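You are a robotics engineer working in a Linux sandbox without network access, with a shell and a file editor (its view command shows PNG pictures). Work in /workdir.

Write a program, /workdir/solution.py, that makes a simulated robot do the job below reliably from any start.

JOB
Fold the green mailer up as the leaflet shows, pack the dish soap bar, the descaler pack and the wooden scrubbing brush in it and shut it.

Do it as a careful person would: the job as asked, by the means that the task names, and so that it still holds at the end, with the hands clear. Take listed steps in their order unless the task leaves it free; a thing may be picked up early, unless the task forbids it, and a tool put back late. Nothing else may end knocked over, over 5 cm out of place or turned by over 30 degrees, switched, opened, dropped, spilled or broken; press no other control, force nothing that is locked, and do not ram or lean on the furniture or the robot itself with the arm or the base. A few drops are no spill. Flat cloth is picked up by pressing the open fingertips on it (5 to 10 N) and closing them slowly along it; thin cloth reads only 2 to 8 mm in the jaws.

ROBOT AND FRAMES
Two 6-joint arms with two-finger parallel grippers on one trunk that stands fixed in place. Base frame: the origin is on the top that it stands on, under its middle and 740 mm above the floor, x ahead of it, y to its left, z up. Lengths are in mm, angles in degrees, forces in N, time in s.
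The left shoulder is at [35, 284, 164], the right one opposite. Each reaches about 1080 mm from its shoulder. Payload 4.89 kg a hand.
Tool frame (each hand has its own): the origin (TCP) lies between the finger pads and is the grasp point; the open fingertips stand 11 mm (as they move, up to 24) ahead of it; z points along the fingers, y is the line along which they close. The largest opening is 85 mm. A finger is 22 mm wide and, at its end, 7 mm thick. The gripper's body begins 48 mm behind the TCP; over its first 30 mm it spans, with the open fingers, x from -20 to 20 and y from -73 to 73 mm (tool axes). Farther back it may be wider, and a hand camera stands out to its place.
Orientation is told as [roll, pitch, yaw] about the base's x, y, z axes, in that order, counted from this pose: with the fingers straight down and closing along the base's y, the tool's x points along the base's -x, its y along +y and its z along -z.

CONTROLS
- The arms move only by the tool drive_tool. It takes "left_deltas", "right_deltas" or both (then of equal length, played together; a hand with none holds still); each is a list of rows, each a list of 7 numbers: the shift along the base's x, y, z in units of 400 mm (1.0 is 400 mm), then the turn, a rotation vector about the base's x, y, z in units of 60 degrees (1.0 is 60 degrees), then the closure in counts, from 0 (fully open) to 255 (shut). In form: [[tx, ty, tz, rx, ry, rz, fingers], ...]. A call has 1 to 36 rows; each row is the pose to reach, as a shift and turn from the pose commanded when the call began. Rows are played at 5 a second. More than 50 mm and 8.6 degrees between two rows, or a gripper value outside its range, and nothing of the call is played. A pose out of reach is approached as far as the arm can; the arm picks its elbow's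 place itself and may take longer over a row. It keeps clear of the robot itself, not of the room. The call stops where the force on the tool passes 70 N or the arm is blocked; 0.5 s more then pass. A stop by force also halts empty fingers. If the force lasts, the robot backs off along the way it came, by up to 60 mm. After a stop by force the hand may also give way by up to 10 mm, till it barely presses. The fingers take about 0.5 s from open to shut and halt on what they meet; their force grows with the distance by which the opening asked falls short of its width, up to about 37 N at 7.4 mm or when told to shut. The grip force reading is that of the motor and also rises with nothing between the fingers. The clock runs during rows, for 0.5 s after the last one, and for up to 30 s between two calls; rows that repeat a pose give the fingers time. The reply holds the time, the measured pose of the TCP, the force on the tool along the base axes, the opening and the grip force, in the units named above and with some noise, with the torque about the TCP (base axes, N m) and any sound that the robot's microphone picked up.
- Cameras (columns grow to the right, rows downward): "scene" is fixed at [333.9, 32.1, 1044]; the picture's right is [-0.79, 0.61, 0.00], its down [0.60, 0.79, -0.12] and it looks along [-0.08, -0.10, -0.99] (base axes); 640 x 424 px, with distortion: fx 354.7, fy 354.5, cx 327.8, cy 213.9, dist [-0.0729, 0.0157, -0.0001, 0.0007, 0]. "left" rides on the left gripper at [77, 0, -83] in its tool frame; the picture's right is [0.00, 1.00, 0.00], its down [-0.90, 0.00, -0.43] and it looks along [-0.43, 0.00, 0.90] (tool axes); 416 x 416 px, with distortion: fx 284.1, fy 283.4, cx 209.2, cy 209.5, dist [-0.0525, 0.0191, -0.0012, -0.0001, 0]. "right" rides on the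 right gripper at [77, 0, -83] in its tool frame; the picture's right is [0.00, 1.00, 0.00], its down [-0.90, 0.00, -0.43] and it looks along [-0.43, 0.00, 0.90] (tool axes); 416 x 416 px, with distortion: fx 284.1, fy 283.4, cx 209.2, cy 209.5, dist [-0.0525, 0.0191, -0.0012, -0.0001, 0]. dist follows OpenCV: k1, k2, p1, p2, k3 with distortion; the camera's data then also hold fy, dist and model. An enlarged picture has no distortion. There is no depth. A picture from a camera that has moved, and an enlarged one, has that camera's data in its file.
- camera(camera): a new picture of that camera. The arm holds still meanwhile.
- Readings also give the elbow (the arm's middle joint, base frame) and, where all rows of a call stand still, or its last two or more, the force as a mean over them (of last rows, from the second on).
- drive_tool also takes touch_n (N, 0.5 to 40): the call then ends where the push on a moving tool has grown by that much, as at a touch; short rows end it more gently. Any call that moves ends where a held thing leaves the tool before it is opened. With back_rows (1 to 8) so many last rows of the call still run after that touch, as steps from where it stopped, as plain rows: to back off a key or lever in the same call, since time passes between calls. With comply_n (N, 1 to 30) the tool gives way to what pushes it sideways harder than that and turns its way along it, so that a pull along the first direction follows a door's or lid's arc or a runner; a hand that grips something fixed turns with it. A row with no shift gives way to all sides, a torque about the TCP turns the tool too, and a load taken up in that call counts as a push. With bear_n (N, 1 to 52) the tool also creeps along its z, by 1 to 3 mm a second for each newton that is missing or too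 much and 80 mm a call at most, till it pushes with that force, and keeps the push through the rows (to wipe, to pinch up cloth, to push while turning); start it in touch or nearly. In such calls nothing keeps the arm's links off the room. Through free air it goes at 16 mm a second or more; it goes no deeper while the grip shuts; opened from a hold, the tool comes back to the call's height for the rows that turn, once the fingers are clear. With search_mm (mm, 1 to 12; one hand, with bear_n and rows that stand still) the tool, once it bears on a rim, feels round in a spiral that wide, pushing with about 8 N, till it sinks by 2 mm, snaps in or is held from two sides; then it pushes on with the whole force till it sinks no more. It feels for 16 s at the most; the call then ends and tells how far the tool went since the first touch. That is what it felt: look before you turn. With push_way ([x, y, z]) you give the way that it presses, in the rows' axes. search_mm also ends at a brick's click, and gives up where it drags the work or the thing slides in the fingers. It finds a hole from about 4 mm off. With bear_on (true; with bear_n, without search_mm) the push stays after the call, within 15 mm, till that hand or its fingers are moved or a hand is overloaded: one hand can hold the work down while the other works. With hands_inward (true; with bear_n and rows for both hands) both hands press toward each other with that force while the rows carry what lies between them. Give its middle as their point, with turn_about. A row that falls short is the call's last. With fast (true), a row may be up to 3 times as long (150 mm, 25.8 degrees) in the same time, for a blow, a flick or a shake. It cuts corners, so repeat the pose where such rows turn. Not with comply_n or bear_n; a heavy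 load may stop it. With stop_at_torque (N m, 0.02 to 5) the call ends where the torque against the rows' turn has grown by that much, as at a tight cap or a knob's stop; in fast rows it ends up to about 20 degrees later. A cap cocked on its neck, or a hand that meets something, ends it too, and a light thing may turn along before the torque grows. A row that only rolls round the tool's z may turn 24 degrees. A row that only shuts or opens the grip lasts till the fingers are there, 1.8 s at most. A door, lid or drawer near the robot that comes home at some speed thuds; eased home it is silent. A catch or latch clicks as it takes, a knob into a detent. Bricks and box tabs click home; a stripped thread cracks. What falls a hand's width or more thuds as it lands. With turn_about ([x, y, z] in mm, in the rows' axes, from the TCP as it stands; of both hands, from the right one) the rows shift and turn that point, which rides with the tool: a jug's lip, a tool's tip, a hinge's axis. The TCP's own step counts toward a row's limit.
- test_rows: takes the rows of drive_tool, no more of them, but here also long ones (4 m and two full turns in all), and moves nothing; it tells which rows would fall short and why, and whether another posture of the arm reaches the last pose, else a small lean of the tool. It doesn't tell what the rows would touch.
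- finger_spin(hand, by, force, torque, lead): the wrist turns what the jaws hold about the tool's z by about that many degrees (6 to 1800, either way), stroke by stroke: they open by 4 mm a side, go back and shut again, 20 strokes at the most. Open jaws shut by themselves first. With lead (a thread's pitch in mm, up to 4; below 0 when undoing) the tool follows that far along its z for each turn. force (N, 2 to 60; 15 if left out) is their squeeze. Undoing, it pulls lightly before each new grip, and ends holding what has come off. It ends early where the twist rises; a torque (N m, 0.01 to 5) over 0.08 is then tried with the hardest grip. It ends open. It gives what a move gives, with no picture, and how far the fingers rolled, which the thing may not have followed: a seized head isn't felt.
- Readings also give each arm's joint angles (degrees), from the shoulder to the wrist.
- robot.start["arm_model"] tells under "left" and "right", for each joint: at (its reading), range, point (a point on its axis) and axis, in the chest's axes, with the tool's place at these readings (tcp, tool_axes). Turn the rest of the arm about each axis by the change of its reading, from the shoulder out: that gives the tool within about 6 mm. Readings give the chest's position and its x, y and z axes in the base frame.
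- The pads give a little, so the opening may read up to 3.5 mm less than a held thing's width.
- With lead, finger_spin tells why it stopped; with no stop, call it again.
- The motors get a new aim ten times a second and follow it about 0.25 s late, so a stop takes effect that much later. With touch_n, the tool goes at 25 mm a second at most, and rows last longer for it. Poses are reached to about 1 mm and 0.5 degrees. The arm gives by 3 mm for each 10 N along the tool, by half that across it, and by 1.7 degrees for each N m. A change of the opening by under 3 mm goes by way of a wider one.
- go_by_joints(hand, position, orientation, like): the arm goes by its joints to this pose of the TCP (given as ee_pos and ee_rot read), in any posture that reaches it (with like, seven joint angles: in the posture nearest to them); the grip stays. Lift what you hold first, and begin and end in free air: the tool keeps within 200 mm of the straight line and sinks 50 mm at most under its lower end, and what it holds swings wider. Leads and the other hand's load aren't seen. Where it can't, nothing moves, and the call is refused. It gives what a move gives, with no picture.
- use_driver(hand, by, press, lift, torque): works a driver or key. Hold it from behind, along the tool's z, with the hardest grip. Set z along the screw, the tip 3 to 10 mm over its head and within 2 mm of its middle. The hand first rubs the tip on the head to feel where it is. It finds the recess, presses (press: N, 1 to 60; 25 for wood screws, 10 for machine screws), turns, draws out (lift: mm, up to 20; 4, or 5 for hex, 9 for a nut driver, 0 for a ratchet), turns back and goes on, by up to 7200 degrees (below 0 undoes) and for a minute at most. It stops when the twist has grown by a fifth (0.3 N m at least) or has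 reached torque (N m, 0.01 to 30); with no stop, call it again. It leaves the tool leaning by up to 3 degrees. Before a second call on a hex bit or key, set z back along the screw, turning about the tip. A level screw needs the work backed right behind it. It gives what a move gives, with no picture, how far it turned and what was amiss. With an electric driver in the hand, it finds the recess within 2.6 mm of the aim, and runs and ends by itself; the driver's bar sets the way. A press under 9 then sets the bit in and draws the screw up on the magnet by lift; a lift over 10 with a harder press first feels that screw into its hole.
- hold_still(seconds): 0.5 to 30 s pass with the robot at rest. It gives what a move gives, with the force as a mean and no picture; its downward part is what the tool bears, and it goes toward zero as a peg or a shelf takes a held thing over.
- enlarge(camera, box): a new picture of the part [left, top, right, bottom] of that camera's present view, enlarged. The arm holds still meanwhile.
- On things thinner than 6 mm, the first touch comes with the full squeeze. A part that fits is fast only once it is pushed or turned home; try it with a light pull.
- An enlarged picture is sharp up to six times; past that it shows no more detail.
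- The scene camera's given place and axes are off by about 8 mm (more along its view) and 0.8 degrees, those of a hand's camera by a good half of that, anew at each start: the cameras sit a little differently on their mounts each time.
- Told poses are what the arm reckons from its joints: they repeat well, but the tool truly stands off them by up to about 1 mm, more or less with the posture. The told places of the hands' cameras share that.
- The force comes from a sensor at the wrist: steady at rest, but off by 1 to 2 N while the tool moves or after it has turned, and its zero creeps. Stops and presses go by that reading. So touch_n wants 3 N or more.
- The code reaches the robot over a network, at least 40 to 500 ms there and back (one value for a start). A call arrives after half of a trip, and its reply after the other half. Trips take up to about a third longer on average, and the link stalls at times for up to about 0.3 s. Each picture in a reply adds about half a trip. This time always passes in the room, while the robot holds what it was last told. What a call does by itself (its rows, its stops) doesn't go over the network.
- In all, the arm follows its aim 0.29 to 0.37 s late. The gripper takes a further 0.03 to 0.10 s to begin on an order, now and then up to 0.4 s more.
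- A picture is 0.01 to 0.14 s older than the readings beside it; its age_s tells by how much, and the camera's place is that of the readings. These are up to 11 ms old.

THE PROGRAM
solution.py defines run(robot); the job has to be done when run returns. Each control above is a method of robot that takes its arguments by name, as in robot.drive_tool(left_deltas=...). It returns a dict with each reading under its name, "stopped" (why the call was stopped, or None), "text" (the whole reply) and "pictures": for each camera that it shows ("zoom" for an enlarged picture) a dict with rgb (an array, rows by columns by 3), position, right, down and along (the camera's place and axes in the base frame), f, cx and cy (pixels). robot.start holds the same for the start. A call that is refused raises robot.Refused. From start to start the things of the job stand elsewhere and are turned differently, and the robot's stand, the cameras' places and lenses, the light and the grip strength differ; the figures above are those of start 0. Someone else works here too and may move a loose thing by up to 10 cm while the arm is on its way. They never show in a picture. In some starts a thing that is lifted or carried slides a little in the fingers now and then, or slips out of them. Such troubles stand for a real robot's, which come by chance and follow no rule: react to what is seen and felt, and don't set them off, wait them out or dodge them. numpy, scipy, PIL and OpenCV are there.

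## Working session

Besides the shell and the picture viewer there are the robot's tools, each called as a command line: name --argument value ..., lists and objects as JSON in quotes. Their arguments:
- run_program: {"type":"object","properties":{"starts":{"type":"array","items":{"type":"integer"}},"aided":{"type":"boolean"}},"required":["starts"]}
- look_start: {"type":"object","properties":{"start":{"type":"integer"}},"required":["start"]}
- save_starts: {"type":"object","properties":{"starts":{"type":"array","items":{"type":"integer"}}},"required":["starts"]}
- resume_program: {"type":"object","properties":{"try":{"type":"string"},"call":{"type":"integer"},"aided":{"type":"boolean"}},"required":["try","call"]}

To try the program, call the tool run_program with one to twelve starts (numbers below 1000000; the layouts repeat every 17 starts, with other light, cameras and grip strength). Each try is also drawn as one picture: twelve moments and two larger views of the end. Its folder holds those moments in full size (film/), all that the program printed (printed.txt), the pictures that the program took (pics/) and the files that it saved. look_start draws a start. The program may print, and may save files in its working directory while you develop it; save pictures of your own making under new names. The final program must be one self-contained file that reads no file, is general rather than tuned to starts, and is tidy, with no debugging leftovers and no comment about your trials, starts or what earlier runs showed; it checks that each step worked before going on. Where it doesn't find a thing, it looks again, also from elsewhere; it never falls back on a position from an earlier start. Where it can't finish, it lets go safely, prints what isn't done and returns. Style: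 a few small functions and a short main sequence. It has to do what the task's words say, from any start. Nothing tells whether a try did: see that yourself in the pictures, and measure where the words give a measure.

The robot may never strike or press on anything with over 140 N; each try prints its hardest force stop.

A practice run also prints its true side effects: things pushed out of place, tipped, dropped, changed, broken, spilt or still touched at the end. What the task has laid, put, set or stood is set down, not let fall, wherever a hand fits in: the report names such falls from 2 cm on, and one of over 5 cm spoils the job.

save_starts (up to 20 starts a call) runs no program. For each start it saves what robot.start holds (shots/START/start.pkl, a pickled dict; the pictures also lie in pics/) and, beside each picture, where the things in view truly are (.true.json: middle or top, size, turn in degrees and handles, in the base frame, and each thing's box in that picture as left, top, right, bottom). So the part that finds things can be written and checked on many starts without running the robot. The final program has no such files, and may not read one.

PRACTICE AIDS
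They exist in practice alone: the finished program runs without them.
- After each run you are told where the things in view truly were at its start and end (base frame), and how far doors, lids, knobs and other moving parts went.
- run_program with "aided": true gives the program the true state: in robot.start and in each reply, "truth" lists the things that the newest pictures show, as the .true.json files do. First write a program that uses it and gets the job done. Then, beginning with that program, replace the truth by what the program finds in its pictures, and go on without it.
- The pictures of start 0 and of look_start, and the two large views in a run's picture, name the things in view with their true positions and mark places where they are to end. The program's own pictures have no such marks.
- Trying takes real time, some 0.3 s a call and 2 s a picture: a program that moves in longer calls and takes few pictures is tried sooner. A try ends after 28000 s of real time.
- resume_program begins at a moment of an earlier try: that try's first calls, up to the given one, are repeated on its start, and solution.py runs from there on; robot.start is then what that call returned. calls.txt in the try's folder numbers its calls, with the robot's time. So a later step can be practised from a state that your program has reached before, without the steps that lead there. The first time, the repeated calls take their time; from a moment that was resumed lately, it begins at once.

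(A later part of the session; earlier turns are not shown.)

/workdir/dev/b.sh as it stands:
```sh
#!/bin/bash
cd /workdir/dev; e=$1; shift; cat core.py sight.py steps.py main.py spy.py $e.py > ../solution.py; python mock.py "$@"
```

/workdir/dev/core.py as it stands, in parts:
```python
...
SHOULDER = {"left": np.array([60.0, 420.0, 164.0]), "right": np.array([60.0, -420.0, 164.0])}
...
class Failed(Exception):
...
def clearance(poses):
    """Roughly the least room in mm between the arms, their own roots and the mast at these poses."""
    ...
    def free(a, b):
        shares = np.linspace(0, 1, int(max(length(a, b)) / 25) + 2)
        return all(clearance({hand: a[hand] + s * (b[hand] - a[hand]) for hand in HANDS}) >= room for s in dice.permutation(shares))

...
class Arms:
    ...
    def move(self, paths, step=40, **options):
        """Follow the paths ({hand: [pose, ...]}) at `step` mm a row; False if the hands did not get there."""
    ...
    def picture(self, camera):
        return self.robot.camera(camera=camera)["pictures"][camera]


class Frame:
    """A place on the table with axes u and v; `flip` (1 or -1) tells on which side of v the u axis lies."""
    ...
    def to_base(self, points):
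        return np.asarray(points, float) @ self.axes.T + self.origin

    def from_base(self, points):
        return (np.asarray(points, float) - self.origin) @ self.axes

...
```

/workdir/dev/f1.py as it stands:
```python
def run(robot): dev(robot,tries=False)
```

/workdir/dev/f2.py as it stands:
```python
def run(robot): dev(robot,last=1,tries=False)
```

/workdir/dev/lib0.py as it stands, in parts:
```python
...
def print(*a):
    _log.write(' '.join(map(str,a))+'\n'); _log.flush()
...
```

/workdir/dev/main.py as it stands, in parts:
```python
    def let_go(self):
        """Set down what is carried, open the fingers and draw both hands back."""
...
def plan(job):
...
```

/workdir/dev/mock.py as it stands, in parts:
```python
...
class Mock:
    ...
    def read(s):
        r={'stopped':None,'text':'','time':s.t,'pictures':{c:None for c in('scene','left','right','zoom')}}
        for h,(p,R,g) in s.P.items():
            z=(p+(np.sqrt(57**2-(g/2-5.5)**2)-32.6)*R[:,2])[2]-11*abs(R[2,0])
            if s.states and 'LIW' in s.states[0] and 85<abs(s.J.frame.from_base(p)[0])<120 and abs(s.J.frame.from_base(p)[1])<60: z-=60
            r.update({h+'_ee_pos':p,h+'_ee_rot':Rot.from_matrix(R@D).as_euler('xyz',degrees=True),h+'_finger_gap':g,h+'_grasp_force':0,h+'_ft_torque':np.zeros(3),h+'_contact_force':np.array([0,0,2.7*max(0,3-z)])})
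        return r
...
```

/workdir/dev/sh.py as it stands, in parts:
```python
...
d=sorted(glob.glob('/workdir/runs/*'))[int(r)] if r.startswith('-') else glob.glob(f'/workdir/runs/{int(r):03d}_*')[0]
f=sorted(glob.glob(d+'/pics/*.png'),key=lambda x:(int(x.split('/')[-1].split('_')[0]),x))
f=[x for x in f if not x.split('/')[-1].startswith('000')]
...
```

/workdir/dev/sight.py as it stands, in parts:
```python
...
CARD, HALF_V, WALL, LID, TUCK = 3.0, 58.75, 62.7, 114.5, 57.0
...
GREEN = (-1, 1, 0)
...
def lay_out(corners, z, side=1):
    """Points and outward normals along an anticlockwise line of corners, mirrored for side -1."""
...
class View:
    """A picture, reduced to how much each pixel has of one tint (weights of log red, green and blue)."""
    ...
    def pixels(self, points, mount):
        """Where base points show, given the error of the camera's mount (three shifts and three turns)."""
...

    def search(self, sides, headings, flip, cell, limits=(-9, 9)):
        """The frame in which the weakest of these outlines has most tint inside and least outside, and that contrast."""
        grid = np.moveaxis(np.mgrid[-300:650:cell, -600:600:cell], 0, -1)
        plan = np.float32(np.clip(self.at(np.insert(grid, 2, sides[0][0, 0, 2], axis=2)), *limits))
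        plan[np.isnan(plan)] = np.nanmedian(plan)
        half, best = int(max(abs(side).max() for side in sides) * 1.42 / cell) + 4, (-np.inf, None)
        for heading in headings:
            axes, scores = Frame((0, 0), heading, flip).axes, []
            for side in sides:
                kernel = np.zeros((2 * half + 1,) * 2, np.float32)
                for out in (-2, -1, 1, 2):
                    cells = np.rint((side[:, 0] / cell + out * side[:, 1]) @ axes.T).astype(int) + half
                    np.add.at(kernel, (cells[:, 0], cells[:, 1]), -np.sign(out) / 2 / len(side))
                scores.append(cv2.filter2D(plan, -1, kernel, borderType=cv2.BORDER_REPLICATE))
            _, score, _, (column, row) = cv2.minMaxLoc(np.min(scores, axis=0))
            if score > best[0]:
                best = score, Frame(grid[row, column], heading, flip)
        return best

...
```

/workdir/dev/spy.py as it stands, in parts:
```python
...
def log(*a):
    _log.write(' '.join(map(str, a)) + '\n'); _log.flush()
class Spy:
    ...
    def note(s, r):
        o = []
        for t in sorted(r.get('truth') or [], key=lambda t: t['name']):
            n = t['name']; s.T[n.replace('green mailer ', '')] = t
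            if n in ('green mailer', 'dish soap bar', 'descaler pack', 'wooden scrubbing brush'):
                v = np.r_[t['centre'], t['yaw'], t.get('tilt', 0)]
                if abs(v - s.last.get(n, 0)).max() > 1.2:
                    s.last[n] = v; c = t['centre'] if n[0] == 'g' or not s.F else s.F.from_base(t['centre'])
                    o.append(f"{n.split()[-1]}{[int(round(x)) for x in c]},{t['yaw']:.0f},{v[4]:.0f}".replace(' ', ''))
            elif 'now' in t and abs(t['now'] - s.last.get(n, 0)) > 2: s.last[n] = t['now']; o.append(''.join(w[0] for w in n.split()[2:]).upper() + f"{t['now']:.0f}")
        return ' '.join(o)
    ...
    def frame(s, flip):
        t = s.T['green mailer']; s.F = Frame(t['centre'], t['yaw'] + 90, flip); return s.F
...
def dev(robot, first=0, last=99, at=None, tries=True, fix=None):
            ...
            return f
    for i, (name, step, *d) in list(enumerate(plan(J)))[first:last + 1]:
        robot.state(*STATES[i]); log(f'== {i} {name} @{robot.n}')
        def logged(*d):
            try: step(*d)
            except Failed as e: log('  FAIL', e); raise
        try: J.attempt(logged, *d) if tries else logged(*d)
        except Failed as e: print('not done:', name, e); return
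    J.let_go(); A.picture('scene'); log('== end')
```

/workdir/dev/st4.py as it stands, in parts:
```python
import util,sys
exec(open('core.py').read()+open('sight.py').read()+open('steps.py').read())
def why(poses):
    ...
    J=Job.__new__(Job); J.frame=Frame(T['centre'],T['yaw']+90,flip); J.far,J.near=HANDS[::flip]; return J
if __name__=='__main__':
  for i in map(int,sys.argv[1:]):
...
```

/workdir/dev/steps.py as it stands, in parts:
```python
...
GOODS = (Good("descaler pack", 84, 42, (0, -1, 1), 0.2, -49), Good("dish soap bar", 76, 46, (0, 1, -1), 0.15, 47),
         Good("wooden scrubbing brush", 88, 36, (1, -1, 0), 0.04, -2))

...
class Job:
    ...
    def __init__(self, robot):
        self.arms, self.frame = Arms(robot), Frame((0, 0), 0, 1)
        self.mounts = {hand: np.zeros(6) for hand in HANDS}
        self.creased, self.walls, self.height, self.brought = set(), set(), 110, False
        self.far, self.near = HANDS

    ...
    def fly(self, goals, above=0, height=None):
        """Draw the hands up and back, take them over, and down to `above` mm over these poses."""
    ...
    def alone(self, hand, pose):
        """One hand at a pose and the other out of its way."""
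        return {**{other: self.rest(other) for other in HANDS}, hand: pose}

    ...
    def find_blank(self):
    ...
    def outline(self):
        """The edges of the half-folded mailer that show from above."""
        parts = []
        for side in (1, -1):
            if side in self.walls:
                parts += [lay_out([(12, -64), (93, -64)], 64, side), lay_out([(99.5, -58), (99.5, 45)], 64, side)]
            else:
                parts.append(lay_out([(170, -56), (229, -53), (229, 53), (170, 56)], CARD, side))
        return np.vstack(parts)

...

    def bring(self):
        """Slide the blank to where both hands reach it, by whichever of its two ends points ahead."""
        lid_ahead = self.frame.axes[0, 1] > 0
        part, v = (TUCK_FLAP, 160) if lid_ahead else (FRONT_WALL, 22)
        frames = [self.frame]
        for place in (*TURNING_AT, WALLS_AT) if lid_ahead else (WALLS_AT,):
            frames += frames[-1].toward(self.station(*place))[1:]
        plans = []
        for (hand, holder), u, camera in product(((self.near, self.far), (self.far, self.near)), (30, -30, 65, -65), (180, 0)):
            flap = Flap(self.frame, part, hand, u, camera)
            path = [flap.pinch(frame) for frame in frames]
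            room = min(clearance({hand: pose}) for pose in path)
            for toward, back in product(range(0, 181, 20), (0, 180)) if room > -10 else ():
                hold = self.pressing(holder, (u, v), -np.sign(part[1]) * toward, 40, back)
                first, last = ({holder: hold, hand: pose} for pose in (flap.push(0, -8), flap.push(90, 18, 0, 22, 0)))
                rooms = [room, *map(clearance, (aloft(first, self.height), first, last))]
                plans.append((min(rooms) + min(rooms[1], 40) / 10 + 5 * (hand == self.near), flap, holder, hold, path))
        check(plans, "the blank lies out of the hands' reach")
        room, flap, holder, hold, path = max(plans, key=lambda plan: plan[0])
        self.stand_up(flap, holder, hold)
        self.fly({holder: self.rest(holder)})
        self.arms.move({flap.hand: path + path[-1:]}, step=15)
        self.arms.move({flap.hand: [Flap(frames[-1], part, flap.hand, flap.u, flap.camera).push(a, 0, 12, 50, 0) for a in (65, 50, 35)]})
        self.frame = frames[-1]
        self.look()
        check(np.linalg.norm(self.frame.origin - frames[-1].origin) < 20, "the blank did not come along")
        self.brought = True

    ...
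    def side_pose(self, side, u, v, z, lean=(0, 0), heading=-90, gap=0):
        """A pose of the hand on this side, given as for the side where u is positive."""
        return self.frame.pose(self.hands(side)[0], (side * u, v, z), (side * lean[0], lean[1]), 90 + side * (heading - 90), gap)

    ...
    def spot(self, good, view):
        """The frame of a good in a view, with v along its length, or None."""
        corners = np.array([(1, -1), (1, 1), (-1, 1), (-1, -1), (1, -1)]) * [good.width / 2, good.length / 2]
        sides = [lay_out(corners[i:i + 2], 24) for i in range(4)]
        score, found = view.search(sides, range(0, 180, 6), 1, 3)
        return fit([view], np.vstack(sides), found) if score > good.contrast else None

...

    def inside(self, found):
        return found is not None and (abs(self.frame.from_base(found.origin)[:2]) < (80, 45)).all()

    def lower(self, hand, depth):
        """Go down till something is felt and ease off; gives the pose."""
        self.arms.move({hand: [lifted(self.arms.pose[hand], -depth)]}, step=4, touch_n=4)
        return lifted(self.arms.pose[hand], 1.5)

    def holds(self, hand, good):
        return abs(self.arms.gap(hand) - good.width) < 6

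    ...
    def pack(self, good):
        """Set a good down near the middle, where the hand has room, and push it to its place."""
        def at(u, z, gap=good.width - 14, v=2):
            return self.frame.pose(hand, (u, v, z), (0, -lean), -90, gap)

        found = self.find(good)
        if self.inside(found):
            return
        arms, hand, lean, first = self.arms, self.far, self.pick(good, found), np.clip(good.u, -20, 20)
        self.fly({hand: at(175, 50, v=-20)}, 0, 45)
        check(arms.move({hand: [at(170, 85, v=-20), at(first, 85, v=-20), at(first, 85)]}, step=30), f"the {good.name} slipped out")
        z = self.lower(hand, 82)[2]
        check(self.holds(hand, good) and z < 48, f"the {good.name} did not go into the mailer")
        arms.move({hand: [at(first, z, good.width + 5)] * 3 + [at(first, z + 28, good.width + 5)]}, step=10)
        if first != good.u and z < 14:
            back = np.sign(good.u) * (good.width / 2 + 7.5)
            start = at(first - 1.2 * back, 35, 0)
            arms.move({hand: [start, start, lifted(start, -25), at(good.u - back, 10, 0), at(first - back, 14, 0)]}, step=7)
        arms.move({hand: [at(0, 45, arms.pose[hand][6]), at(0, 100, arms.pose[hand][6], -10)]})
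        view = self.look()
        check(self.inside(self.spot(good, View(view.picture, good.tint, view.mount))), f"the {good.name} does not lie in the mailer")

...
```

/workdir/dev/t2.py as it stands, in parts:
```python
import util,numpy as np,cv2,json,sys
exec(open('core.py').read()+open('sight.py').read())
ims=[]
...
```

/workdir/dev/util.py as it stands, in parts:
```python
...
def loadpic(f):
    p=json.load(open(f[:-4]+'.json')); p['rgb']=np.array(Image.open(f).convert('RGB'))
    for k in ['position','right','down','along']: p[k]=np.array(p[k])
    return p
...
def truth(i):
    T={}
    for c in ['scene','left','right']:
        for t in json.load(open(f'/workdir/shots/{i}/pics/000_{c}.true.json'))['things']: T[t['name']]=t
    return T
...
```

View /workdir/dev/a.png

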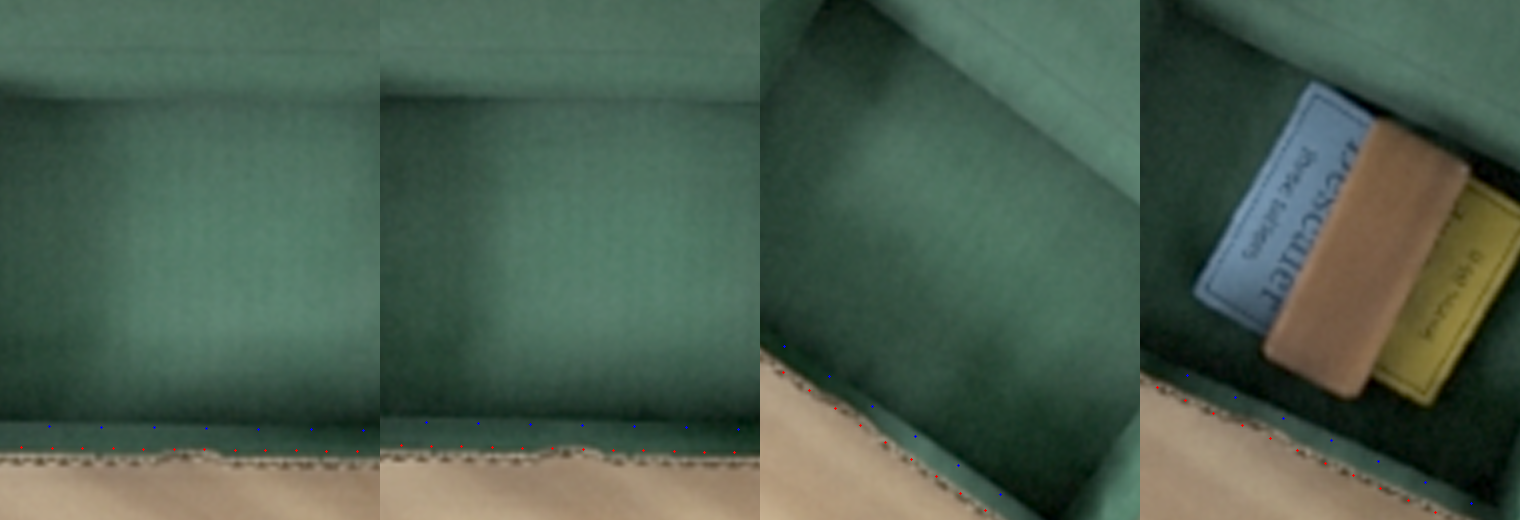

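```bash
cd /workdir; cat > lg.sh <<'E'
#!/bin/bash
# lg.sh run_start 'sed ranges' [width]
sed -n "${2:-1,\$}p" /workdir/runs/*$1/log.txt | sed -E 's/\[ /[/g; s/\.[0-9]? /  /g; s/\.[0-9]?\]/]/g; s/ +/ /g; s/-0([] ])/0\1/g; s/ e\[0 0 0\]//g; s/; the commanded pose is now the measured one//; s/\(the readings are from after the stop\)//; s/ t[0-9]+ / /' | cut -c1-${3:-200}
E
./lg.sh 029_start0 '9,170' | grep -v "SEE\|fly<view" | sed -E 's/ [LR] F\[-?[0-4] -?[0-4] -?[0-4]\]//; s/<[a-z_]+//'
```

```text
== 1 bring it within reach @7
#8 fly L e[0 0 0 ] g0 F[0 0 0] R g50 F[4 8 8] |
#9 hold_down L e[0 0 13] g0 F[9 -4 34] R g50 F[3 8 8] |
#10 stand_up L F[6 0 33] R e[0 -4 1] g51 F[4 -4 8] | mailer[260,-189,2],124,0
#11 stand_up L F[5 1 33] R e[0 -4 2] g52 F[4 -6 8] | FW3
#12 stand_up L F[5 1 33] R e[0 -2 1] g51 F[2 1 10] | FW53
#13 stand_up L F[5 1 33] R g50 F[3 7 8] | FW22
#14 stand_up L F[4 1 33] R g50 F[3 7 8 ] | FW26
#15 stand_up L F[4 2 33] R g3 F[5 10 11] | FW88
#16 fly L g50 F[0 0 0] R F[4 8 11] |
#17 bring R g3 F[3 7 6] | mailer[253,-187,2],80,0
#18 bring R g50 F[3 6 6] | mailer[235,-183,2],82,0 FW45
#20 view left |
== 2 fold up the front wall @20
#21 fly L g0 F[0 1 1] R g50 F[-2 6 5] |
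#22 hold_down L e[0 0 13] g0 F[4 4 33] R g50 F[-1 6 6] |
#23 stand_up L F[3 3 33] R e[0 0 1] g2 F[-2 5 7] | FW90
#24 front_wall L F[1 4 33 ] R e[0 -2 4] g22 F[-2 0 15] | FW141 LFE-11 RFE-11
#25 front_wall L F[1 4 33] R F[-2 3 13] | FW143 LFE-19 RFE-19
#26 front_wall L F[1 4 33] R e[0 0 0 ] g22 F[-1 6 5] | FW85 LFE-7 RFE-7
== 3 fold up the back wall @26
#27 fly L g0 F[-1 1 1] R g49 F[-2 6 4] |
#28 hold_down L e[0 0 13] g0 F[6 8 41] R g49 F[-2 6 6] |
#29 stand_up L F[2 1 39] R e[0 4 0] g51 F[-3 24 6] | mailer[237,-184,2],81,0
#30 stand_up L F[3 0 39] R e[0 2 0] g50 F[-5 15 11] | TF53
#31 stand_up L F[3 0 39] R e[0 0 0 ] g49 F[-2 6 6] | TF23
#32 stand_up L F[3 0 39] R g49 F[-1 8 4] | TF27
#33 stand_up L F[3 0 40] R g3 F[-3 6 8] | TF89
#34 fly L g0 F[-1 1 1] R F[-1 6 9] |
#35 hold_down L e[0 0 13] g0 F[1 7 40] R F[-1 5 8] |
#36 back_wall L F[0 7 40] R e[0 0 1] g2 F[-2 4 10] | BW136 L11 TF-26
#37 back_wall L F[0 6 40] R e[0 0 1] g3 F[-2 5 10] | BW138 L17 RBE-5 TF-29
#38 back_wall L F[0 6 40] R F[-2 4 9] |
#39 back_wall L F[0 6 40] R g2 F[-1 6 3] | BW81 L6 RBE-1 TF3
#40 release L F[0 6 40] R g70 F[-2 6 5] |
== 4 turn in the far ears @40
#41 fly L g50 F[0 0 0] R g49 F[-2 7 6] | mailer[237,-182,2],82,0
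#42 slide R e[0 0 0 ] g2 F[-2 6 6] | mailer[235,-181,2],82,1 BW78 FW89
#43 slide R g30 F[-2 8 7] | mailer[254,-168,2],107,0 FW85
#45 view left |
#46 fly L g0 F[0 1 1 ] R g0 F[1 10 7] |
#47 hold_down L g0 F[0 1 0] R e[0 0 13] g0 F[5 23 54] |
#48 ears L g0 F[0 0 1] R F[4 21 54] | RBE160
#49 ears L g0 F[-1 1 1 ] R F[4 21 53] | RBE83
#50 fly L g0 F[-1 2 1] R F[4 20 53] |
#51 ears L g0 F[0 2 1] R F[4 19 54 ] | FW80 RFE160
#52 ears L g0 F[0 2 1] R F[4 19 53] | RFE83
#54 view left |
== 5 turn in the near ears @54
#55 fly L g49 F[0 0 0] R g50 F[1 8 7] |
#56 slide R g2 F[0 8 7] | BW75 FW90
#57 slide R g30 F[1 9 8] | mailer[255,-160,2],123,0 FW85
#59 view left |
#60 fly L g0 F[0 1 0] R g0 F[3 9 6] |
#61 hold_down L e[0 0 13] g0 F[8 1 33] R g0 F[4 9 6] |
#62 ears L F[7 1 34] R g0 F[3 8 9] | BW80 LBE160
#63 ears L F[7 1 34] R g0 F[4 9 8] | BW77 LBE83
#64 fly L F[6 1 34] R g0 F[-2 -2 -1] |
#65 fly L F[6 2 34] R g0 F[-4 -7 -9] |
#66 ears L F[6 1 34 ] R g0 F[-5 -7 -9 ] | FW81 LFE162
#67 ears L F[5 2 34] R g0 F[-4 -7 -9] | LFE84
#69 view left |
== 6 roll in the near side wall @69
#70 fly L g50 F[0 0 0] R g50 F[3 8 8] |
#71 slide L F[0 0 0 ] R g2 F[3 8 8] | FW89
#72 slide R g30 F[3 8 8] | FW85
#74 view left |
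#75 fly L g36 F[0 2 1] R g60 F[-5 -8 -8] |
#76 hold_side L e[0 0 2] g3 F[1 5 9] R F[-4 -9 -7] | mailer[256,-162,4],122,2 BW86 RBE89
#77 hold_side L e[0 0 9] g2 F[7 5 30] R F[-4 -8 -7] | mailer[255,-162,2],122,0
#78 side_wall L e[0 0 7] g3 F[-1 1 22] R F[-4 -8 -7] | mailer[255,-157,34],123,19 ROW19
#79 side_wall L F[-1 2 22] R g60 F[-7 -8 -7] | LIW2 LOW4 LWT2
#80 side_wall L e[-1 0 9] g3 F[2 3 28 ] R g60 F[-6 -7 -10] | mailer[258,-161,3],123,1 LIW8 LOW55 LWT8 ROW2
#81 side_wall L F[1 2 27] R g50 F[-5 -6 -9] | LBE89 LFE89 LIW5 LOW88 LWT6
#82 side_wall L F[1 2 26] R g50 F[-8 -7 -9] | LIW11 LOW90 LWT15
#83 side_wall L F[2 2 27] R g50 F[-8 -7 -8] | LWT34
#84 side_wall L F[1 2 28] R e[0 0 1] g50 F[-7 -6 -7] | LWT53
#85 side_wall L F[1 2 27] R g50 F[-6 -7 -6] | LWT70
#86 side_wall L F[1 3 27] R e[0 0 1] g50 F[-4 -6 -6] | LWT88
#87 side_wall L F[1 2 29 ] R g58 F[-5 -7 -10] | mailer[257,-163,2],122,0 LIW2 LOW50 LWT43
#88 side_wall L F[1 1 29] R g58 F[-6 -7 -9] | LIW6 LOW90 LWT75
#89 side_wall L F[1 2 27] R e[0 0 1] g54 F[-5 -7 -7] | LIW13 LWT86
#90 side_wall L F[0 3 26] R g50 F[-3 -7 -8] | LIW28 LWT91
#91 side_wall L F[1 2 28] R e[0 0 2] g47 F[-7 -7 -5] | LIW41 LWT94
#92 side_wall L F[1 2 28 ] R e[0 0 2] g41 F[-7 -7 -5] | LIW54
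#93 side_wall R e[1 0 1] g49 F[-3 -6 -9 ] | ['stopped in row 2 (right hand): the held thing left the tool']
#94 side_wall L e[-1 -1 10] g2 F[2 0 28 ] R e[0 0 2] g35 F[-5 -4 -5] | LIW62 LWT97
#95 side_wall L F[3 -1 28] R e[-1 0 2] g20 F[-9 -6 -5] | LBE92 LFE92 LIW99 LWT72
#96 side_wall L F[5 0 29] R e[-1 -1 2] g9 F[-13 -7 -1] | LBE90 LFE90 LIW104 LWT76
#97 side_wall L F[6 0 30] R e[-2 -1 5] g9 F[-10 -5 6 ] | LIW100 LWT80 ['heard: click, click']
#98 side_wall L F[5 0 29] R g35 F[-4 -7 -10] |
#99 side_wall L F[3 0 26] R g0 F[-4 -7 -9 ] |
#100 side_wall L F[4 1 28] R e[0 0 7] g0 F[0 -4 13] | LIW86 LWT95
#101 side_wall L F[3 0 27] R e[0 0 0 ] g0 F[-4 -7 -10 ] |
#102 side_wall L g30 F[0 2 1] R F[-4 -6 -10] | RBE83
#104 view left |
== 7 roll in the far side wall @104
#105 fly L g60 F[0 2 1] R g36 F[-4 -8 -9] |
#106 hold_side R e[0 0 12] g9 F[-1 4 31] | mailer[255,-161,2],122,0
#107 side_wall R e[-2 0 10] g9 F[-6 -4 23] | mailer[259,-165,34],121,20 ROW4
#108 side_wall L g60 F[0 2 1] R F[-5 -3 26 ] | mailer[261,-164,34],121,20
#109 side_wall L g60 F[0 2 0] R e[0 -1 12] g9 F[-1 -3 30] | mailer[258,-159,3],121,1 RIW6 ROW55 RWT7
#110 side_wall L e[0 0 0 ] g50 F[0 2 1] R F[0 -4 29] | RBE89 RFE89 RIW4 ROW87 RWT5
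#111 side_wall L g50 F[3 3 2] R F[-1 -4 29] | RIW10 ROW90 RWT13
#112 side_wall L g50 F[4 3 2] R F[-1 -4 29] | RWT31
#113 side_wall L g50 F[3 2 3] R F[0 -4 29] | RWT52
#114 side_wall L g50 F[1 2 4] R F[0 -4 29] | RWT71
#115 side_wall L e[0 0 1] g50 F[0 2 4] R F[0 -4 28] | RWT92
#116 side_wall L e[0 0 0 ] g58 F[0 2 1] R F[-1 -5 26] | RIW2 ROW50 RWT45
#117 side_wall L e[0 0 0 ] g58 F[0 2 2 ] R F[0 -4 29] | RIW5 ROW90 RWT75
#118 side_wall L g53 F[0 2 2] R F[-1 -4 27] | RIW8 ROW88 RWT94
#119 side_wall L g50 F[0 2 4] R F[-1 -4 26] | RIW23 RWT98
#120 side_wall L g46 F[0 2 3] R F[-1 -5 23] | RIW42
#121 side_wall L e[0 0 0 ] g40 F[-2 2 1 ] R F[-2 -4 26] | RIW56
#122 side_wall L e[0 0 1] g35 F[-2 2 3] R F[-1 -5 26] | RIW64
#123 side_wall L e[0 0 1] g18 F[-2 1 4] R F[0 -3 29] | RIW102 ROW90 RWT71
#124 side_wall L e[0 0 1] g9 F[1 2 3] R F[-1 -5 22] | RIW107
#125 side_wall L e[0 0 4] g9 F[2 2 12] R F[-2 -5 24] | RWT73
#126 side_wall L g36 F[0 2 1] R F[-1 -5 24] | RIW101 RWT78
#127 side_wall L g0 F[0 3 1] R F[-1 -4 30] |
#128 side_wall L e[-1 0 9] g0 F[3 2 26] R F[-2 -6 24] | RIW86 RWT94 ['heard: click, click']
#129 side_wall L g0 F[0 2 1] R F[-2 -5 26] |
#130 side_wall R g30 F[-4 -7 -9] |
#132 view left |
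== 8 fold the near wing @132
#133 fly L g39 F[0 1 1] R g50 F[0 0 0] |
#134 hold_front L g3 F[0 1 1] | mailer[252,-159,3],121,1
#135 hold_front L e[0 0 7] g3 F[1 0 18] | mailer[254,-141,2],140,0 FW88
#136 fly L F[3 0 18 ] R e[0 0 0 ] g0 F[-4 -8 -8] |
#137 wing L F[2 0 18] R e[0 0 0 ] g0 F[-3 -8 -8] |
#138 wing L F[0 4 16] R g0 F[-4 -7 -10 ] | LLW172 L-0
#139 wing L F[0 4 18] R F[-3 -8 -9] |
#140 wing L F[0 3 16] R g0 F[-3 -6 -9] | LLW96
#141 wing L g30 F[0 1 0] R F[-3 -6 -9] | mailer[254,-139,2],140,0
#143 view left |
== 9 fold the far wing @143
#144 fly L g50 F[0 0 0 ] R g40 F[7 8 7] |
#145 hold_front R g3 F[7 8 7] | mailer[251,-146,2],140,0
#146 hold_front R e[0 0 8 ] g3 F[7 8 28] | mailer[230,-97,2],88,1
#147 fly L g0 F[0 2 1] R F[7 8 28] |
#148 wing L g0 F[1 2 1] R F[7 9 28] |
#149 wing L g0 F[-1 1 1] R F[9 10 29] | L-1 RLW172
#150 wing R F[8 9 29] |
```

```bash
cd /workdir; ./lg.sh 029_start0 '/== 10/,$' 230 | grep -v "SEE\|fly<view" | sed -E 's/ [LR] F\[-?[0-4] -?[0-4] -?[0-4] ?\]//; s/<[a-z_]+//'; ./lg.sh 029_start2 '/== 1 /,/== 3/' | grep -v "SEE\|fly<view" | sed -E 's/ [LR] F\[-?[0-4] -?[0-4] -?[0-4] ?\]//; s/<[a-z_]+//'; grep -ho "\['.*" runs/029_start{2,16}/log.txt | cut -c1-120 | sort | uniq -c
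```

```text
== 10 pack the descaler pack @155
#157 view left |
#159 view left |
#160 fly L g65 F[0 -1 0] |
#161 lower L e[0 0 11] g66 F[0 0 0] | ["stopped in row 9 (left hand): the force on the tool changed by as much as was asked; the commanded pose now lies on the row's line, as far along as the tool got"]
#162 pick L g42 F[0 0 -1] | pack[352,-57,21],-29,1 bar[210,-14,18],-16,0 brush[279,-34,19],-22,0
#163 fly L g42 F[-1 2 0] | pack[228,-35,55],101,16
#164 fly L g42 F[-2 3 1] | pack[175,-20,58],-1,1
#165 pack L g42 F[-2 2 1] | pack[-21,3,93],-1,1 mailer[226,-130,2],92,0
#166 lower L e[0 0 1] g42 F[0 0 0] | pack[-20,3,12],-1,1 ["stopped in row 21 (left hand): the force on the tool changed by as much as was asked; the commanded pose now lies on the row's line, as far along as the to
#167 pack L e[0 0 0 ] g47 F[0 0 0] |
#168 pack L g0 F[0 0 0 ] | pack[-52,4,12],-5,0
#169 pack L g0 F[0 0 0] |
#172 view left |
#174 view left |
== 11 pack the dish soap bar @174
#176 view left |
#178 view left |
#179 fly L g70 F[0 -1 -1] |
#180 lower L e[0 0 10] g70 F[0 0 0] | ["stopped in row 10 (left hand): the force on the tool changed by as much as was asked; the commanded pose now lies on the row's line, as far along as the tool got"]
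#181 pick L g46 F[0 0 0] | bar[244,-31,20],-17,0 brush[315,-59,19],-22,0
#182 fly L g46 F[0 1 0] | bar[176,-20,58],-179,0
#183 pack L e[0 0 0 ] g46 F[0 1 0] | pack[-25,3,12],-4,0 bar[20,3,93],-179,0 mailer[225,-138,2],93,0
#184 lower L e[0 0 17] g46 F[0 0 1] | bar[20,3,29],-179,0 ["stopped in row 19 (left hand): the force on the tool changed by as much as was asked; the commanded pose now lies on the row's line, as far along as the 
#185 pack L e[1 0 0] g51 F[0 0 0] | bar[24,4,12],177,0
#186 pack L e[0 0 0 ] g51 F[0 0 0] |
#189 view left |
== 12 pack the wooden scrubbing brush @189
#191 view left |
#193 view left |
#194 fly L g60 F[0 -1 0] |
#195 lower L e[0 0 10] g60 F[0 0 1] | ["stopped in row 10 (left hand): the force on the tool changed by as much as was asked; the commanded pose now lies on the row's line, as far along as the tool got"]
#196 pick L g36 F[0 0 0] | brush[321,-68,21],-22,0
#197 fly L g36 F[0 1 0] | brush[175,-20,58],-177,0
#198 pack L g36 F[0 1 0] | pack[-28,6,12],-1,0 bar[20,7,12],-180,0 mailer[222,-149,2],96,0 brush[-2,2,93],-177,0
#199 lower L e[0 0 18] g36 F[0 0 1] | brush[-2,2,30],-177,0 ["stopped in row 18 (left hand): the force on the tool changed by as much as was asked; the commanded pose now lies on the row's line, as far along as the
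#200 pack L g41 F[0 0 0] |
#201 pack L g41 F[0 0 0] |
#204 view left |
== 13 fold the tuck flap @204
#205 fly L g50 F[0 -1 -1] R e[0 0 0 ] g40 F[0 9 5] | bar[31,2,12],180,0
#206 hold_front R g3 F[0 9 5] | pack[-19,10,12],-1,0 bar[30,8,12],-180,0 mailer[215,-151,2],96,0 brush[8,5,31],-178,0
#207 hold_front R e[0 -1 8 ] g3 F[-1 13 29] | pack[34,-9,12],-8,1 bar[82,-16,13],173,1 mailer[230,-98,2],88,1 brush[60,-17,31],175,1
#208 crease_tuck R g30 F[0 8 4] |
#209 fly R e[0 0 0 ] g0 F[0 8 5] |
#210 hold_down R e[0 0 13] g0 F[0 20 51] |
#211 fly L g69 F[0 0 0] R F[0 18 51 ] |
#212 crease_tuck L e[0 0 -1 ] g3 F[-2 0 0] R F[0 18 51] | TF-1
#213 crease_tuck L e[0 0 1] g3 F[3 -3 2] R F[0 18 51] | L-8 TF88
#214 crease_tuck R F[0 17 51] |
#215 crease_tuck L e[1 0 0] g40 F[0 0 0] R F[0 16 51] | L-1 TF46
== 14 shut the lid @215
#216 shut L g70 F[0 0 0] R F[0 16 51] |
#217 shut L g70 F[0 0 0] R F[0 16 50] |
#218 shut L g70 F[0 0 0] R F[0 15 50] | L1
#219 shut L g70 F[0 1 0] R F[0 15 50] | pack[34,-11,12],-8,0 L8 TF55
#220 shut L e[0 0 1] g70 F[0 0 1] R F[0 15 50] | mailer[232,-98,2],89,0 TF68
#221 shut L e[0 0 1] g70 F[0 0 2] R F[0 14 50 ] | BW89 L12 TF82
#222 shut L e[0 0 2 ] g60 F[1 0 3] R F[0 14 50] | TF95
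#223 shut L e[0 0 1] g40 F[0 0 2] R F[0 14 49] | L15 TF103
#224 shut L e[0 0 1] g40 F[0 0 3] R F[0 14 49] | L20 TF105
#225 shut L e[0 0 1] g42 F[0 0 2] R F[0 13 49] | L28
#226 shut L e[0 0 2] g43 F[0 -1 4] R F[0 13 49] | bar[83,-19,12],173,0 L37
#227 shut L e[0 -1 2] g43 F[0 -1 3] R F[0 13 50] | L47
#228 shut L e[0 -1 2] g43 F[0 -3 4] R F[0 12 49] | L57
#229 shut L e[0 -1 2] g41 F[0 -3 4] R F[0 11 49 ] | L64
#230 shut L e[0 1 2] g36 F[0 -3 1] R F[-1 9 8] | L67 ['stopped in row 1 (left hand): the held thing left the tool']
#231 shut L e[0 0 1] g36 F[2 -2 2] R e[0 -2 13] g0 F[0 14 49] |
#232 shut L e[0 2 0] g60 F[1 1 1] R F[0 13 49] | L73 TF102
#233 shut L e[0 2 0] g60 F[0 0 1] R F[0 13 49] | L80 TF98
#234 shut L e[0 2 0] g60 F[0 0 1] R F[0 13 48] | L86 TF94
#235 shut L e[0 2 0] g60 F[0 0 1] R F[0 12 49] | L91 TF89
#236 shut R F[0 12 48] |
#237 shut L e[0 2 0] g60 F[0 0 -1 ] R F[0 12 48] |
#238 shut R F[0 12 48] |
#239 shut L e[0 2 0 ] g60 F[0 0 -1] R g0 F[0 8 5] | bar[83,-17,12],173,0 mailer[230,-98,2],89,0 BW91
#240 shut R F[0 8 4] |
#242 view left |
#243 let_go L e[0 1 0 ] g84 F[1 -1 -2] |
#244 let_go R g70 F[-1 1 -1] |
#245 fly L e[0 2 0] g50 F[0 0 -1] R g49 F[0 0 0] |
#246 scene |
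== end
== 1 bring it within reach @7
#8 fly L g50 F[-1 -1 -3] R g0 F[-1 -1 -3] |
#9 hold_down L g50 F[-1 -1 -2] R e[0 0 13] g0 F[-5 -5 26] |
#10 stand_up L e[0 5 2] g52 F[0 14 -4 ] R F[-5 -5 27] | TF3
#11 stand_up L e[0 2 2 ] g51 F[0 5 0] R F[-5 -5 27] | TF55
#12 stand_up L g50 F[0 -1 -3] R F[-5 -5 27] | TF24
#13 stand_up L e[0 0 0 ] g50 F[0 0 -4] R F[-5 -5 27] | TF30
#14 stand_up L e[0 0 1] g2 F[0 0 -1] R F[-5 -5 27] | TF90
#15 fly R g50 F[0 0 0] |
#16 bring L e[0 0 1] g2 F[-1 0 3] | mailer[182,254,2],176,0
#17 bring L g3 F[0 0 7] | mailer[257,184,2],100,0
#18 bring L g50 F[0 0 3] | mailer[271,184,2],100,0 TF49
#20 view right |
== 2 fold up the front wall @20
#21 fly L g50 F[0 -1 2] R g0 F[1 0 -2] |
#22 hold_down L g50 F[0 0 2] R e[0 0 14 ] g0 F[6 4 29] |
#23 stand_up L e[0 -5 1] g52 F[-1 -16 2 ] R F[6 4 29] | FW2
#24 stand_up L e[0 -2 2] g51 F[0 -8 5] R F[6 4 29] | FW55
#25 stand_up L g50 F[0 0 2] R F[6 4 29] | FW24
#26 stand_up L g50 F[0 -1 2 ] R F[6 4 29] | FW30
#27 stand_up L e[0 0 1] g2 F[0 -2 5 ] R F[6 4 29] | FW90
#28 front_wall L e[0 -2 4] g22 F[0 -6 13] R F[4 4 29] | FW141 LFE-10 RFE-10
#29 front_wall L F[0 -4 10] R F[4 4 29] | FW143 LFE-18 RFE-18
#30 front_wall L g22 F[0 0 3 ] R F[4 5 29] | FW84 LFE-6 RFE-6
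== 3 fold up the back wall @30
      4 ['heard: click, click']
      1 ['stopped in row 1 (left hand): the held thing left the tool; the commanded pose is now the measured one']
      1 ['stopped in row 2 (right hand): the held thing left the tool; the commanded pose is now the measured one']
      1 ['stopped in row 3 (left hand): the held thing left the tool; the commanded pose is now the measured one']
      1 ['stopped in row 3 (right hand): the held thing left the tool; the commanded pose is now the measured one']
```

```bash
cd /workdir/dev; cat > t3.py <<'E'
import util,numpy as np,cv2,json,sys,glob,re
exec(open('core.py').read()+open('sight.py').read()+open('steps.py').read())
np.set_printoptions(precision=2,suppress=True)
def pics(run):
    L=open(run+'/log.txt').read().split('\n'); fs=[f for f in sorted(glob.glob(run+'/pics/*.png')) if '000_' not in f and 'scene' not in f]
    num=lambda s:[float(x.replace(',','.')) for x in re.findall(r'-?\d+,\d*',s)]
    ix=[i for i,l in enumerate(L) if re.search(r't0 view<',l)]; m=np.array(num(next(l for l in L if 'SEE' in l))[-6:])
    for f,i in zip(fs,ix): yield f,util.loadpic(f),m,L[i],L[i+1],num(L[i+1])
if __name__=='__main__':
  for run in sys.argv[1:]:
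    print(run)
    for f,p,m,l,s,n in pics(run):
        if 'view<look' in l and int(l.split()[0][1:])>95:
            F=Frame(n[1:3],n[3],1 if n[2]<0 else -1); F=Frame(F.to_base([*n[4:6],0]),n[3],F.flip); V=View(p,GREEN,m); o=[]
            for pts,d in (([(99.5,v,64) for v in range(-50,0,5)],X),([(-99.5,v,64) for v in range(-50,0,5)],-X),([(229,v,3) for v in range(-10,10,5)],X),([(u,-58,64) for u in (-80,-60,-40,-20,20,40,60,80)],-Y)):
                t=V.at(F.to_base(np.array(pts)[:,None]+np.linspace(-10,10,41)[:,None]*d)).mean(0); a,b=t[:4].mean(),t[-4:].mean()
                o.append(np.clip((t-b)/(a-b)*2-.5,0,1).mean()*20-10 if a-b>.15 else np.nan)
            if int(l.split()[0][1:])<160 or int(l.split()[0][1:])>225: print(l.split()[0],np.array(o))
        if 'view<find ' in l:
            o=[]
            for g in GOODS:
                c=np.array([(1,-1),(1,1),(-1,1),(-1,-1),(1,-1)])*[g.width/2,g.length/2]; sd=[lay_out(c[i:i+2],24) for i in range(4)]
                V=View(p,g.tint,m); sc,F=V.search(sd,range(0,180,6),1,3); t=f'{sc:.2f}{np.int32(F.origin[:2])}'
                for k in range(2):
                    cv2.fillPoly(V.image,[np.int32(V.pixels(F.to_base(np.c_[c*1.0,[24]*5]),m)[::-1].T)],float(np.median(V.image))); sc,F=V.search(sd,range(0,180,6),1,3); t+=f' {sc:.2f}'
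                o.append(t)
            print('   ',l.split()[0],' | '.join(o))
E
python t3.py ../runs/029_start{0,2,16}
```

```text
../runs/029_start0
#104 [  nan -0.25  4.29  3.21]
#132 [ 0.9  -0.36   nan  2.66]
#143 [ 0.01  0.27   nan -0.61]
#155 [ 0.53 -0.44   nan -0.61]
    #157 0.31[291 255] 0.13 0.09 | 0.30[243 120] 0.05 0.04 | 0.14[270 186] 0.03 0.03
    #159 0.37[291 255] 0.06 0.04 | 0.26[243 120] 0.07 0.04 | 0.15[267 186] 0.02 0.02
    #176 0.11[12 33] 0.09 0.07 | 0.30[243 114] 0.05 0.03 | 0.14[267 180] 0.02 0.02
    #178 0.07[408 189] 0.03 0.02 | 0.47[243 114] 0.04 0.02 | 0.16[267 183] 0.03 0.02
    #191 0.09[117 396] 0.09 0.06 | 0.15[216 -90] 0.04 0.02 | 0.14[270 186] 0.02 0.02
    #193 0.06[417 294] 0.02 0.02 | 0.06[270 186] 0.02 0.02 | 0.16[270 186] 0.03 0.02
#242 [ 0.91 -0.75   nan  0.  ]
../runs/029_start2
#104 [ nan 0.01 4.92 3.06]
#133 [-0.45  0.21   nan  3.04]
#144 [-0.76  0.34   nan  0.21]
#156 [-0.93  0.6    nan -0.35]
    #158 0.28[ 267 -198] 0.11 0.09 | 0.33[ 138 -255] 0.05 0.04 | 0.14[ 204 -228] 0.03 0.03
    #160 0.33[ 267 -198] 0.03 0.02 | 0.03[ 216 -222] 0.03 0.03 | 0.14[ 201 -228] 0.02 0.02
    #177 0.12[ 15 -30] 0.10 0.06 | 0.31[ 138 -252] 0.04 0.04 | 0.14[ 204 -228] 0.04 0.03
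    #179 0.09[ 102 -405] 0.05 0.06 | 0.41[ 138 -255] 0.04 0.03 | 0.11[ 201 -225] 0.02 0.02
    #193 0.11[ 12 -30] 0.09 0.06 | 0.22[222  93] 0.04 0.03 | 0.13[ 198 -231] 0.03 0.03
    #195 0.04[ 312 -291] 0.04 0.03 | 0.03[  99 -105] 0.02 0.02 | 0.13[ 195 -231] 0.02 0.02
#244 [ 0.17  0.25   nan -0.67]
../runs/029_start16
#103 [  nan -1.46  5.19  2.2 ]
#131 [ 1.77 -1.23   nan  1.83]
#142 [ 1.82 -1.68   nan -1.29]
#154 [ 1.46 -1.38   nan -1.69]
    #156 0.32[264 228] 0.11 0.08 | 0.35[123 228] 0.03 0.03 | 0.11[192 228] 0.02 0.02
    #158 0.35[264 231] 0.04 0.03 | 0.04[216 213] 0.03 0.02 | 0.12[192 228] 0.02 0.01
    #173 0.09[12 36] 0.09 0.07 | 0.35[111 228] 0.04 0.04 | 0.11[183 228] 0.02 0.01
    #175 0.13[102 378] 0.03 0.03 | 0.41[108 228] 0.06 0.03 | 0.10[180 228] 0.02 0.01
    #190 0.09[12 36] 0.09 0.07 | 0.17[228 -69] 0.03 0.02 | 0.28[222 -66] 0.53 0.53
    #192 0.31[ 219 -153] 0.05 0.04 | 0.42[222 -60] 0.08 0.05 | 0.26[222 -60] 0.12 0.07
#230 [ 1.34 -1.21   nan -1.01]
```

```bash
cd /workdir/dev; cat > ed.py <<'E'
def sub(f,*pairs):
    s=open(f).read()
    for a,b in zip(pairs[::2],pairs[1::2]):
        assert s.count(a)==1,(s.count(a),a)
        s=s.replace(a,b)
    open(f,'w').write(s)
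E
python - <<'E'
from ed import sub
sub('steps.py',
'[(12, -64), (93, -64)]','[(12, -58), (93, -58)]',
'(170, 56)], CARD, side))','(170, 56)], CARD + 8 * len(self.walls), side))',
'''    def bring(self):
        """Slide the blank to where both hands reach it, by whichever of its two ends points ahead."""
''','''    def shove(self):
        """Turn the blank by its edge, so that its near ear comes out from under the arm's foot."""
        start, end = self.side_pose(1, 198, -70, -0.5), self.side_pose(1, 240, 15, -0.5)
        self.fly(self.alone(self.far, start), 10)
        self.arms.move({self.far: [start, end]}, step=8)
        self.find_blank()

    def bring(self):
        """Slide the blank to where both hands reach it, by whichever of its two ends points ahead."""
        if np.linalg.norm((self.frame.to_base((-150, -85, 0)) - SHOULDER[self.near])[:2]) < 90:
            self.shove()
''',
'frames[-1].origin) < 20','frames[-1].origin) < 40',
'at(175, 50, v=-20)}','at(175, 50, v=-45)}',
'at(170, 85, v=-20), at(first, 85, v=-20)','at(170, 85, v=-45), at(first, 85, v=-45)',
'good.width) < 6','good.width) < 3',
'range(0, 180, 6), 1, 3)','range(0, 180, 6), 1, 3, taken=map(self.frame.to_base, self.packed))',
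'self.creased, self.walls, self.height, self.brought = set(), set(), 110, False','self.creased, self.walls, self.packed, self.height, self.brought = set(), set(), [], 110, False',
'''    def inside(self, found):
        return found is not None and (abs(self.frame.from_base(found.origin)[:2]) < (80, 45)).all()
''','''    def inside(self, found):
        """Whether a good was seen in the mailer; its place there is noted."""
        if found and (abs(self.frame.from_base(found.origin)[:2]) < (80, 45)).all():
            self.packed.append(self.frame.from_base(found.origin))
            return True
        return False
''',
'(1, -1, 0), 0.04,','(1, -1, 0), 0.045,')
sub('sight.py','limits=(-9, 9)):','limits=(-9, 9), taken=()):',
'''        for heading in headings:
''','''        free = np.ones(plan.shape, np.uint8)
        for place in taken:
            free[np.linalg.norm(grid - place[:2], axis=2) < 25] = 0
        for heading in headings:
''','np.min(scores, axis=0))','np.min(scores, axis=0), free)')
sub('spy.py',"'wooden scrubbing brush'):","'wooden scrubbing brush', 'bread board', 'mailer leaflet'):",
"if n[0] == 'g' or not s.F else s.F.from_base(t['centre'])","if n[0] in 'gbm' or not s.F or abs(s.F.from_base(t['centre'])[:2]).max() > 100 else s.F.from_base(t['centre'])",
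"    J.let_go(); A.picture('scene'); log('== end')","""    J.let_go(); A.picture('scene'); T = robot.T; F = Frame(T['green mailer']['centre'], T['green mailer']['yaw'] + 90, J.frame.flip)
    log('== end', *(np.int32(F.from_base(T[g.name]['centre'])) for g in GOODS), *(T.get(n, {}).get('now') for n in ('lid', 'tuck flap', 'left lid wing', 'right lid wing')))""")
E
cat > ../sum.py <<'E'
import sys,glob,re
for d in sorted(glob.glob(f'/workdir/runs/*{sys.argv[1]}*'),key=lambda d:int(d.split('start')[1])):
    o=[]; st=''; seen=set(); t=0
    for l in open(d+'/log.txt'):
        w=l.split()
        if w[0]=='==':
            st=w[1]
            if st=='end': o.append('END '+' '.join(w[2:]))
        elif w[0]=='FAIL': o.append(f'{st}{n} FAIL '+' '.join(w[1:]))
        elif w[0]=='SEE':
            x=[float(a.replace(',','.')) for a in re.findall(r'-?\d+,\d*',l)]
            if len(x)>4 and (max(map(abs,x[4:6]))>3 or abs(x[6])>2.5): o.append(f'{st}{n} see {w[1]} {x[4:7]}')
        else:
            n=w[0]
            for k in ('board','leaflet'):
                m=re.search(k+r'\[\S+',l)
                if m: o+=[f'{st}{n} {m[0]}'] if k in seen else []; seen.add(k)
            m=re.search(r"\[['\"].*",l)
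            if m:
                e=re.sub(r"heard: click(, click)*|stopped in row \d+ \(\w+ hand\): the force on the tool changed.*tool got|; the commanded pose is now the measured one|[\[\]'\"]|stopped in |\(the readings.*?\)",'',m[0]).strip(', ')
                if e and not ('held thing' in e and st in('6','7','14') and len(e)<60): o.append(f'{st}{n} {e[:150]}')
    print(d.split('/')[-1],' ; '.join(o))
E
echo 'def run(robot): dev(robot)' > f1.py; echo 'def run(robot): dev(robot,0,1)' > f2.py
python - <<'E'
import util,pickle
for k,(c,y) in enumerate((((85,-165),72),((80,-170),68),((90,-160),76))):
    st=util.start(4); T=util.truth(4); T['green mailer'].update(centre=[*c,2],yaw=y); st['truth']=list(T.values()); pickle.dump(st,open(f'../dev/m{k}.pkl','wb'))
E
./b.sh f2 4 dev/m0.pkl dev/m1.pkl dev/m2.pkl; ./b.sh f1 0 | cut -c1-200 | grep -E "^0|pack"
```

```text
4 t=83 {}
dev/m0.pkl t=59 {'fly:413<bring:548': (2, 'arms'), 'bring:549': (2, 'arms')}
dev/m1.pkl t=82 {'fly:413<bring:548': (-9, 'arms'), 'bring:549': (-9, 'arms')}
dev/m2.pkl t=59 {}
0 t=641 {'hold_down:492<ears:613': (3, 'left mast'), 'ears:614': (8, 'left mast')}
```

```bash
cd /workdir/dev; cat core.py sight.py steps.py main.py spy.py f2.py | sed 's/^        self.stand_up(flap, holder, hold)$/        print(round(room),flap.hand,flap.u,flap.camera,hold,path[0],clearance(self.alone(flap.hand,path[0])),{(p[1].hand[0],p[1].u,p[1].camera):round(p[0]) for p in sorted(plans,key=lambda p:p[0])}); self.stand_up(flap, holder, hold)/' > ../solution.py; python mock.py dev/m0.pkl dev/m1.pkl dev/m2.pkl
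```

```text
22 left 30 0 [  81.6 -127.9   10.1  -39.1   -8.3  192.     0. ] [ 150.1 -154.6   46.2    0.     0.    72.     0. ] 2.2830553022210296 {('l', -30, 180): -2, ('l', -30, 0): -2, ('l', 65, 180): 6, ('l', 65, 0): 10, ('l', 30, 180): 9, ('l', 30, 0): 22, ('l', -65, 180): -10, ('l', -65, 0): -10, ('r', -30, 0): -1, ('r', -30, 180): -1, ('r', -65, 0): -27, ('r', 30, 180): 17, ('r', 30, 0): 17, ('r', 65, 180): -3, ('r', 65, 0): -3}
dev/m0.pkl t=59 {'fly:413<bring:548': (2, 'arms'), 'bring:549': (2, 'arms')}
24 left 30 0 [  79.2 -132.8   10.1  -39.6   -5.6  188.     0. ] [ 145.7 -164.2   46.2    0.     0.    68.     0. ] -8.765607351192273 {('l', -65, 180): -16, ('l', -65, 0): -14, ('l', -30, 180): -3, ('l', -30, 0): -1, ('l', 30, 180): -2, ('l', 30, 0): 24, ('l', 65, 180): -1, ('l', 65, 0): 11, ('r', -30, 180): -15, ('r', -30, 0): -15, ('r', 30, 180): 18, ('r', 30, 0): 18, ('r', 65, 180): 2, ('r', 65, 0): 2}
dev/m1.pkl t=82 {'fly:413<bring:548': (-9, 'arms'), 'bring:549': (-9, 'arms')}
22 left 30 0 [  84.3 -126.2   10.1  -39.9    2.8  176.     0. ] [ 154.3 -145.1   46.2    0.     0.    76.     0. ] 13.26398726434148 {('l', 65, 180): 11, ('l', 65, 0): 11, ('l', -65, 180): 3, ('l', -65, 0): 3, ('l', 30, 180): 19, ('l', 30, 0): 22, ('l', -30, 180): 12, ('l', -30, 0): 12, ('r', -30, 180): 12, ('r', -30, 0): 12, ('r', -65, 0): -15, ('r', 65, 180): -7, ('r', 65, 0): -7, ('r', 30, 180): 17, ('r', 30, 0): 17}
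dev/m2.pkl t=59 {}
```

```bash
cd /workdir/dev; python - <<'E'
from ed import sub
sub('steps.py','room = min(clearance({hand: pose}) for pose in path)','room = min(clearance(self.alone(hand, pose)) for pose in path)')
E
./b.sh f2 dev/m0.pkl dev/m1.pkl dev/m2.pkl $(seq 0 16) | tr '\n' ' '; ./b.sh f1
```

```text
dev/m0.pkl t=59 {'fly:413<bring:548': (-11, 'arms')} dev/m1.pkl t=82 {'fly:413<bring:548': (-11, 'arms')} dev/m2.pkl t=57 {} 0 t=58 {} 1 t=56 {} 2 t=66 {} 3 t=56 {} 4 t=83 {} 5 t=54 {} 6 t=57 {} 7 t=56 {} 8 t=55 {} 9 t=58 {} 10 t=53 {} 11 t=58 {} 12 t=53 {} 13 t=53 {} 14 t=56 {} 15 t=66 {} 16 t=55 {} 
```

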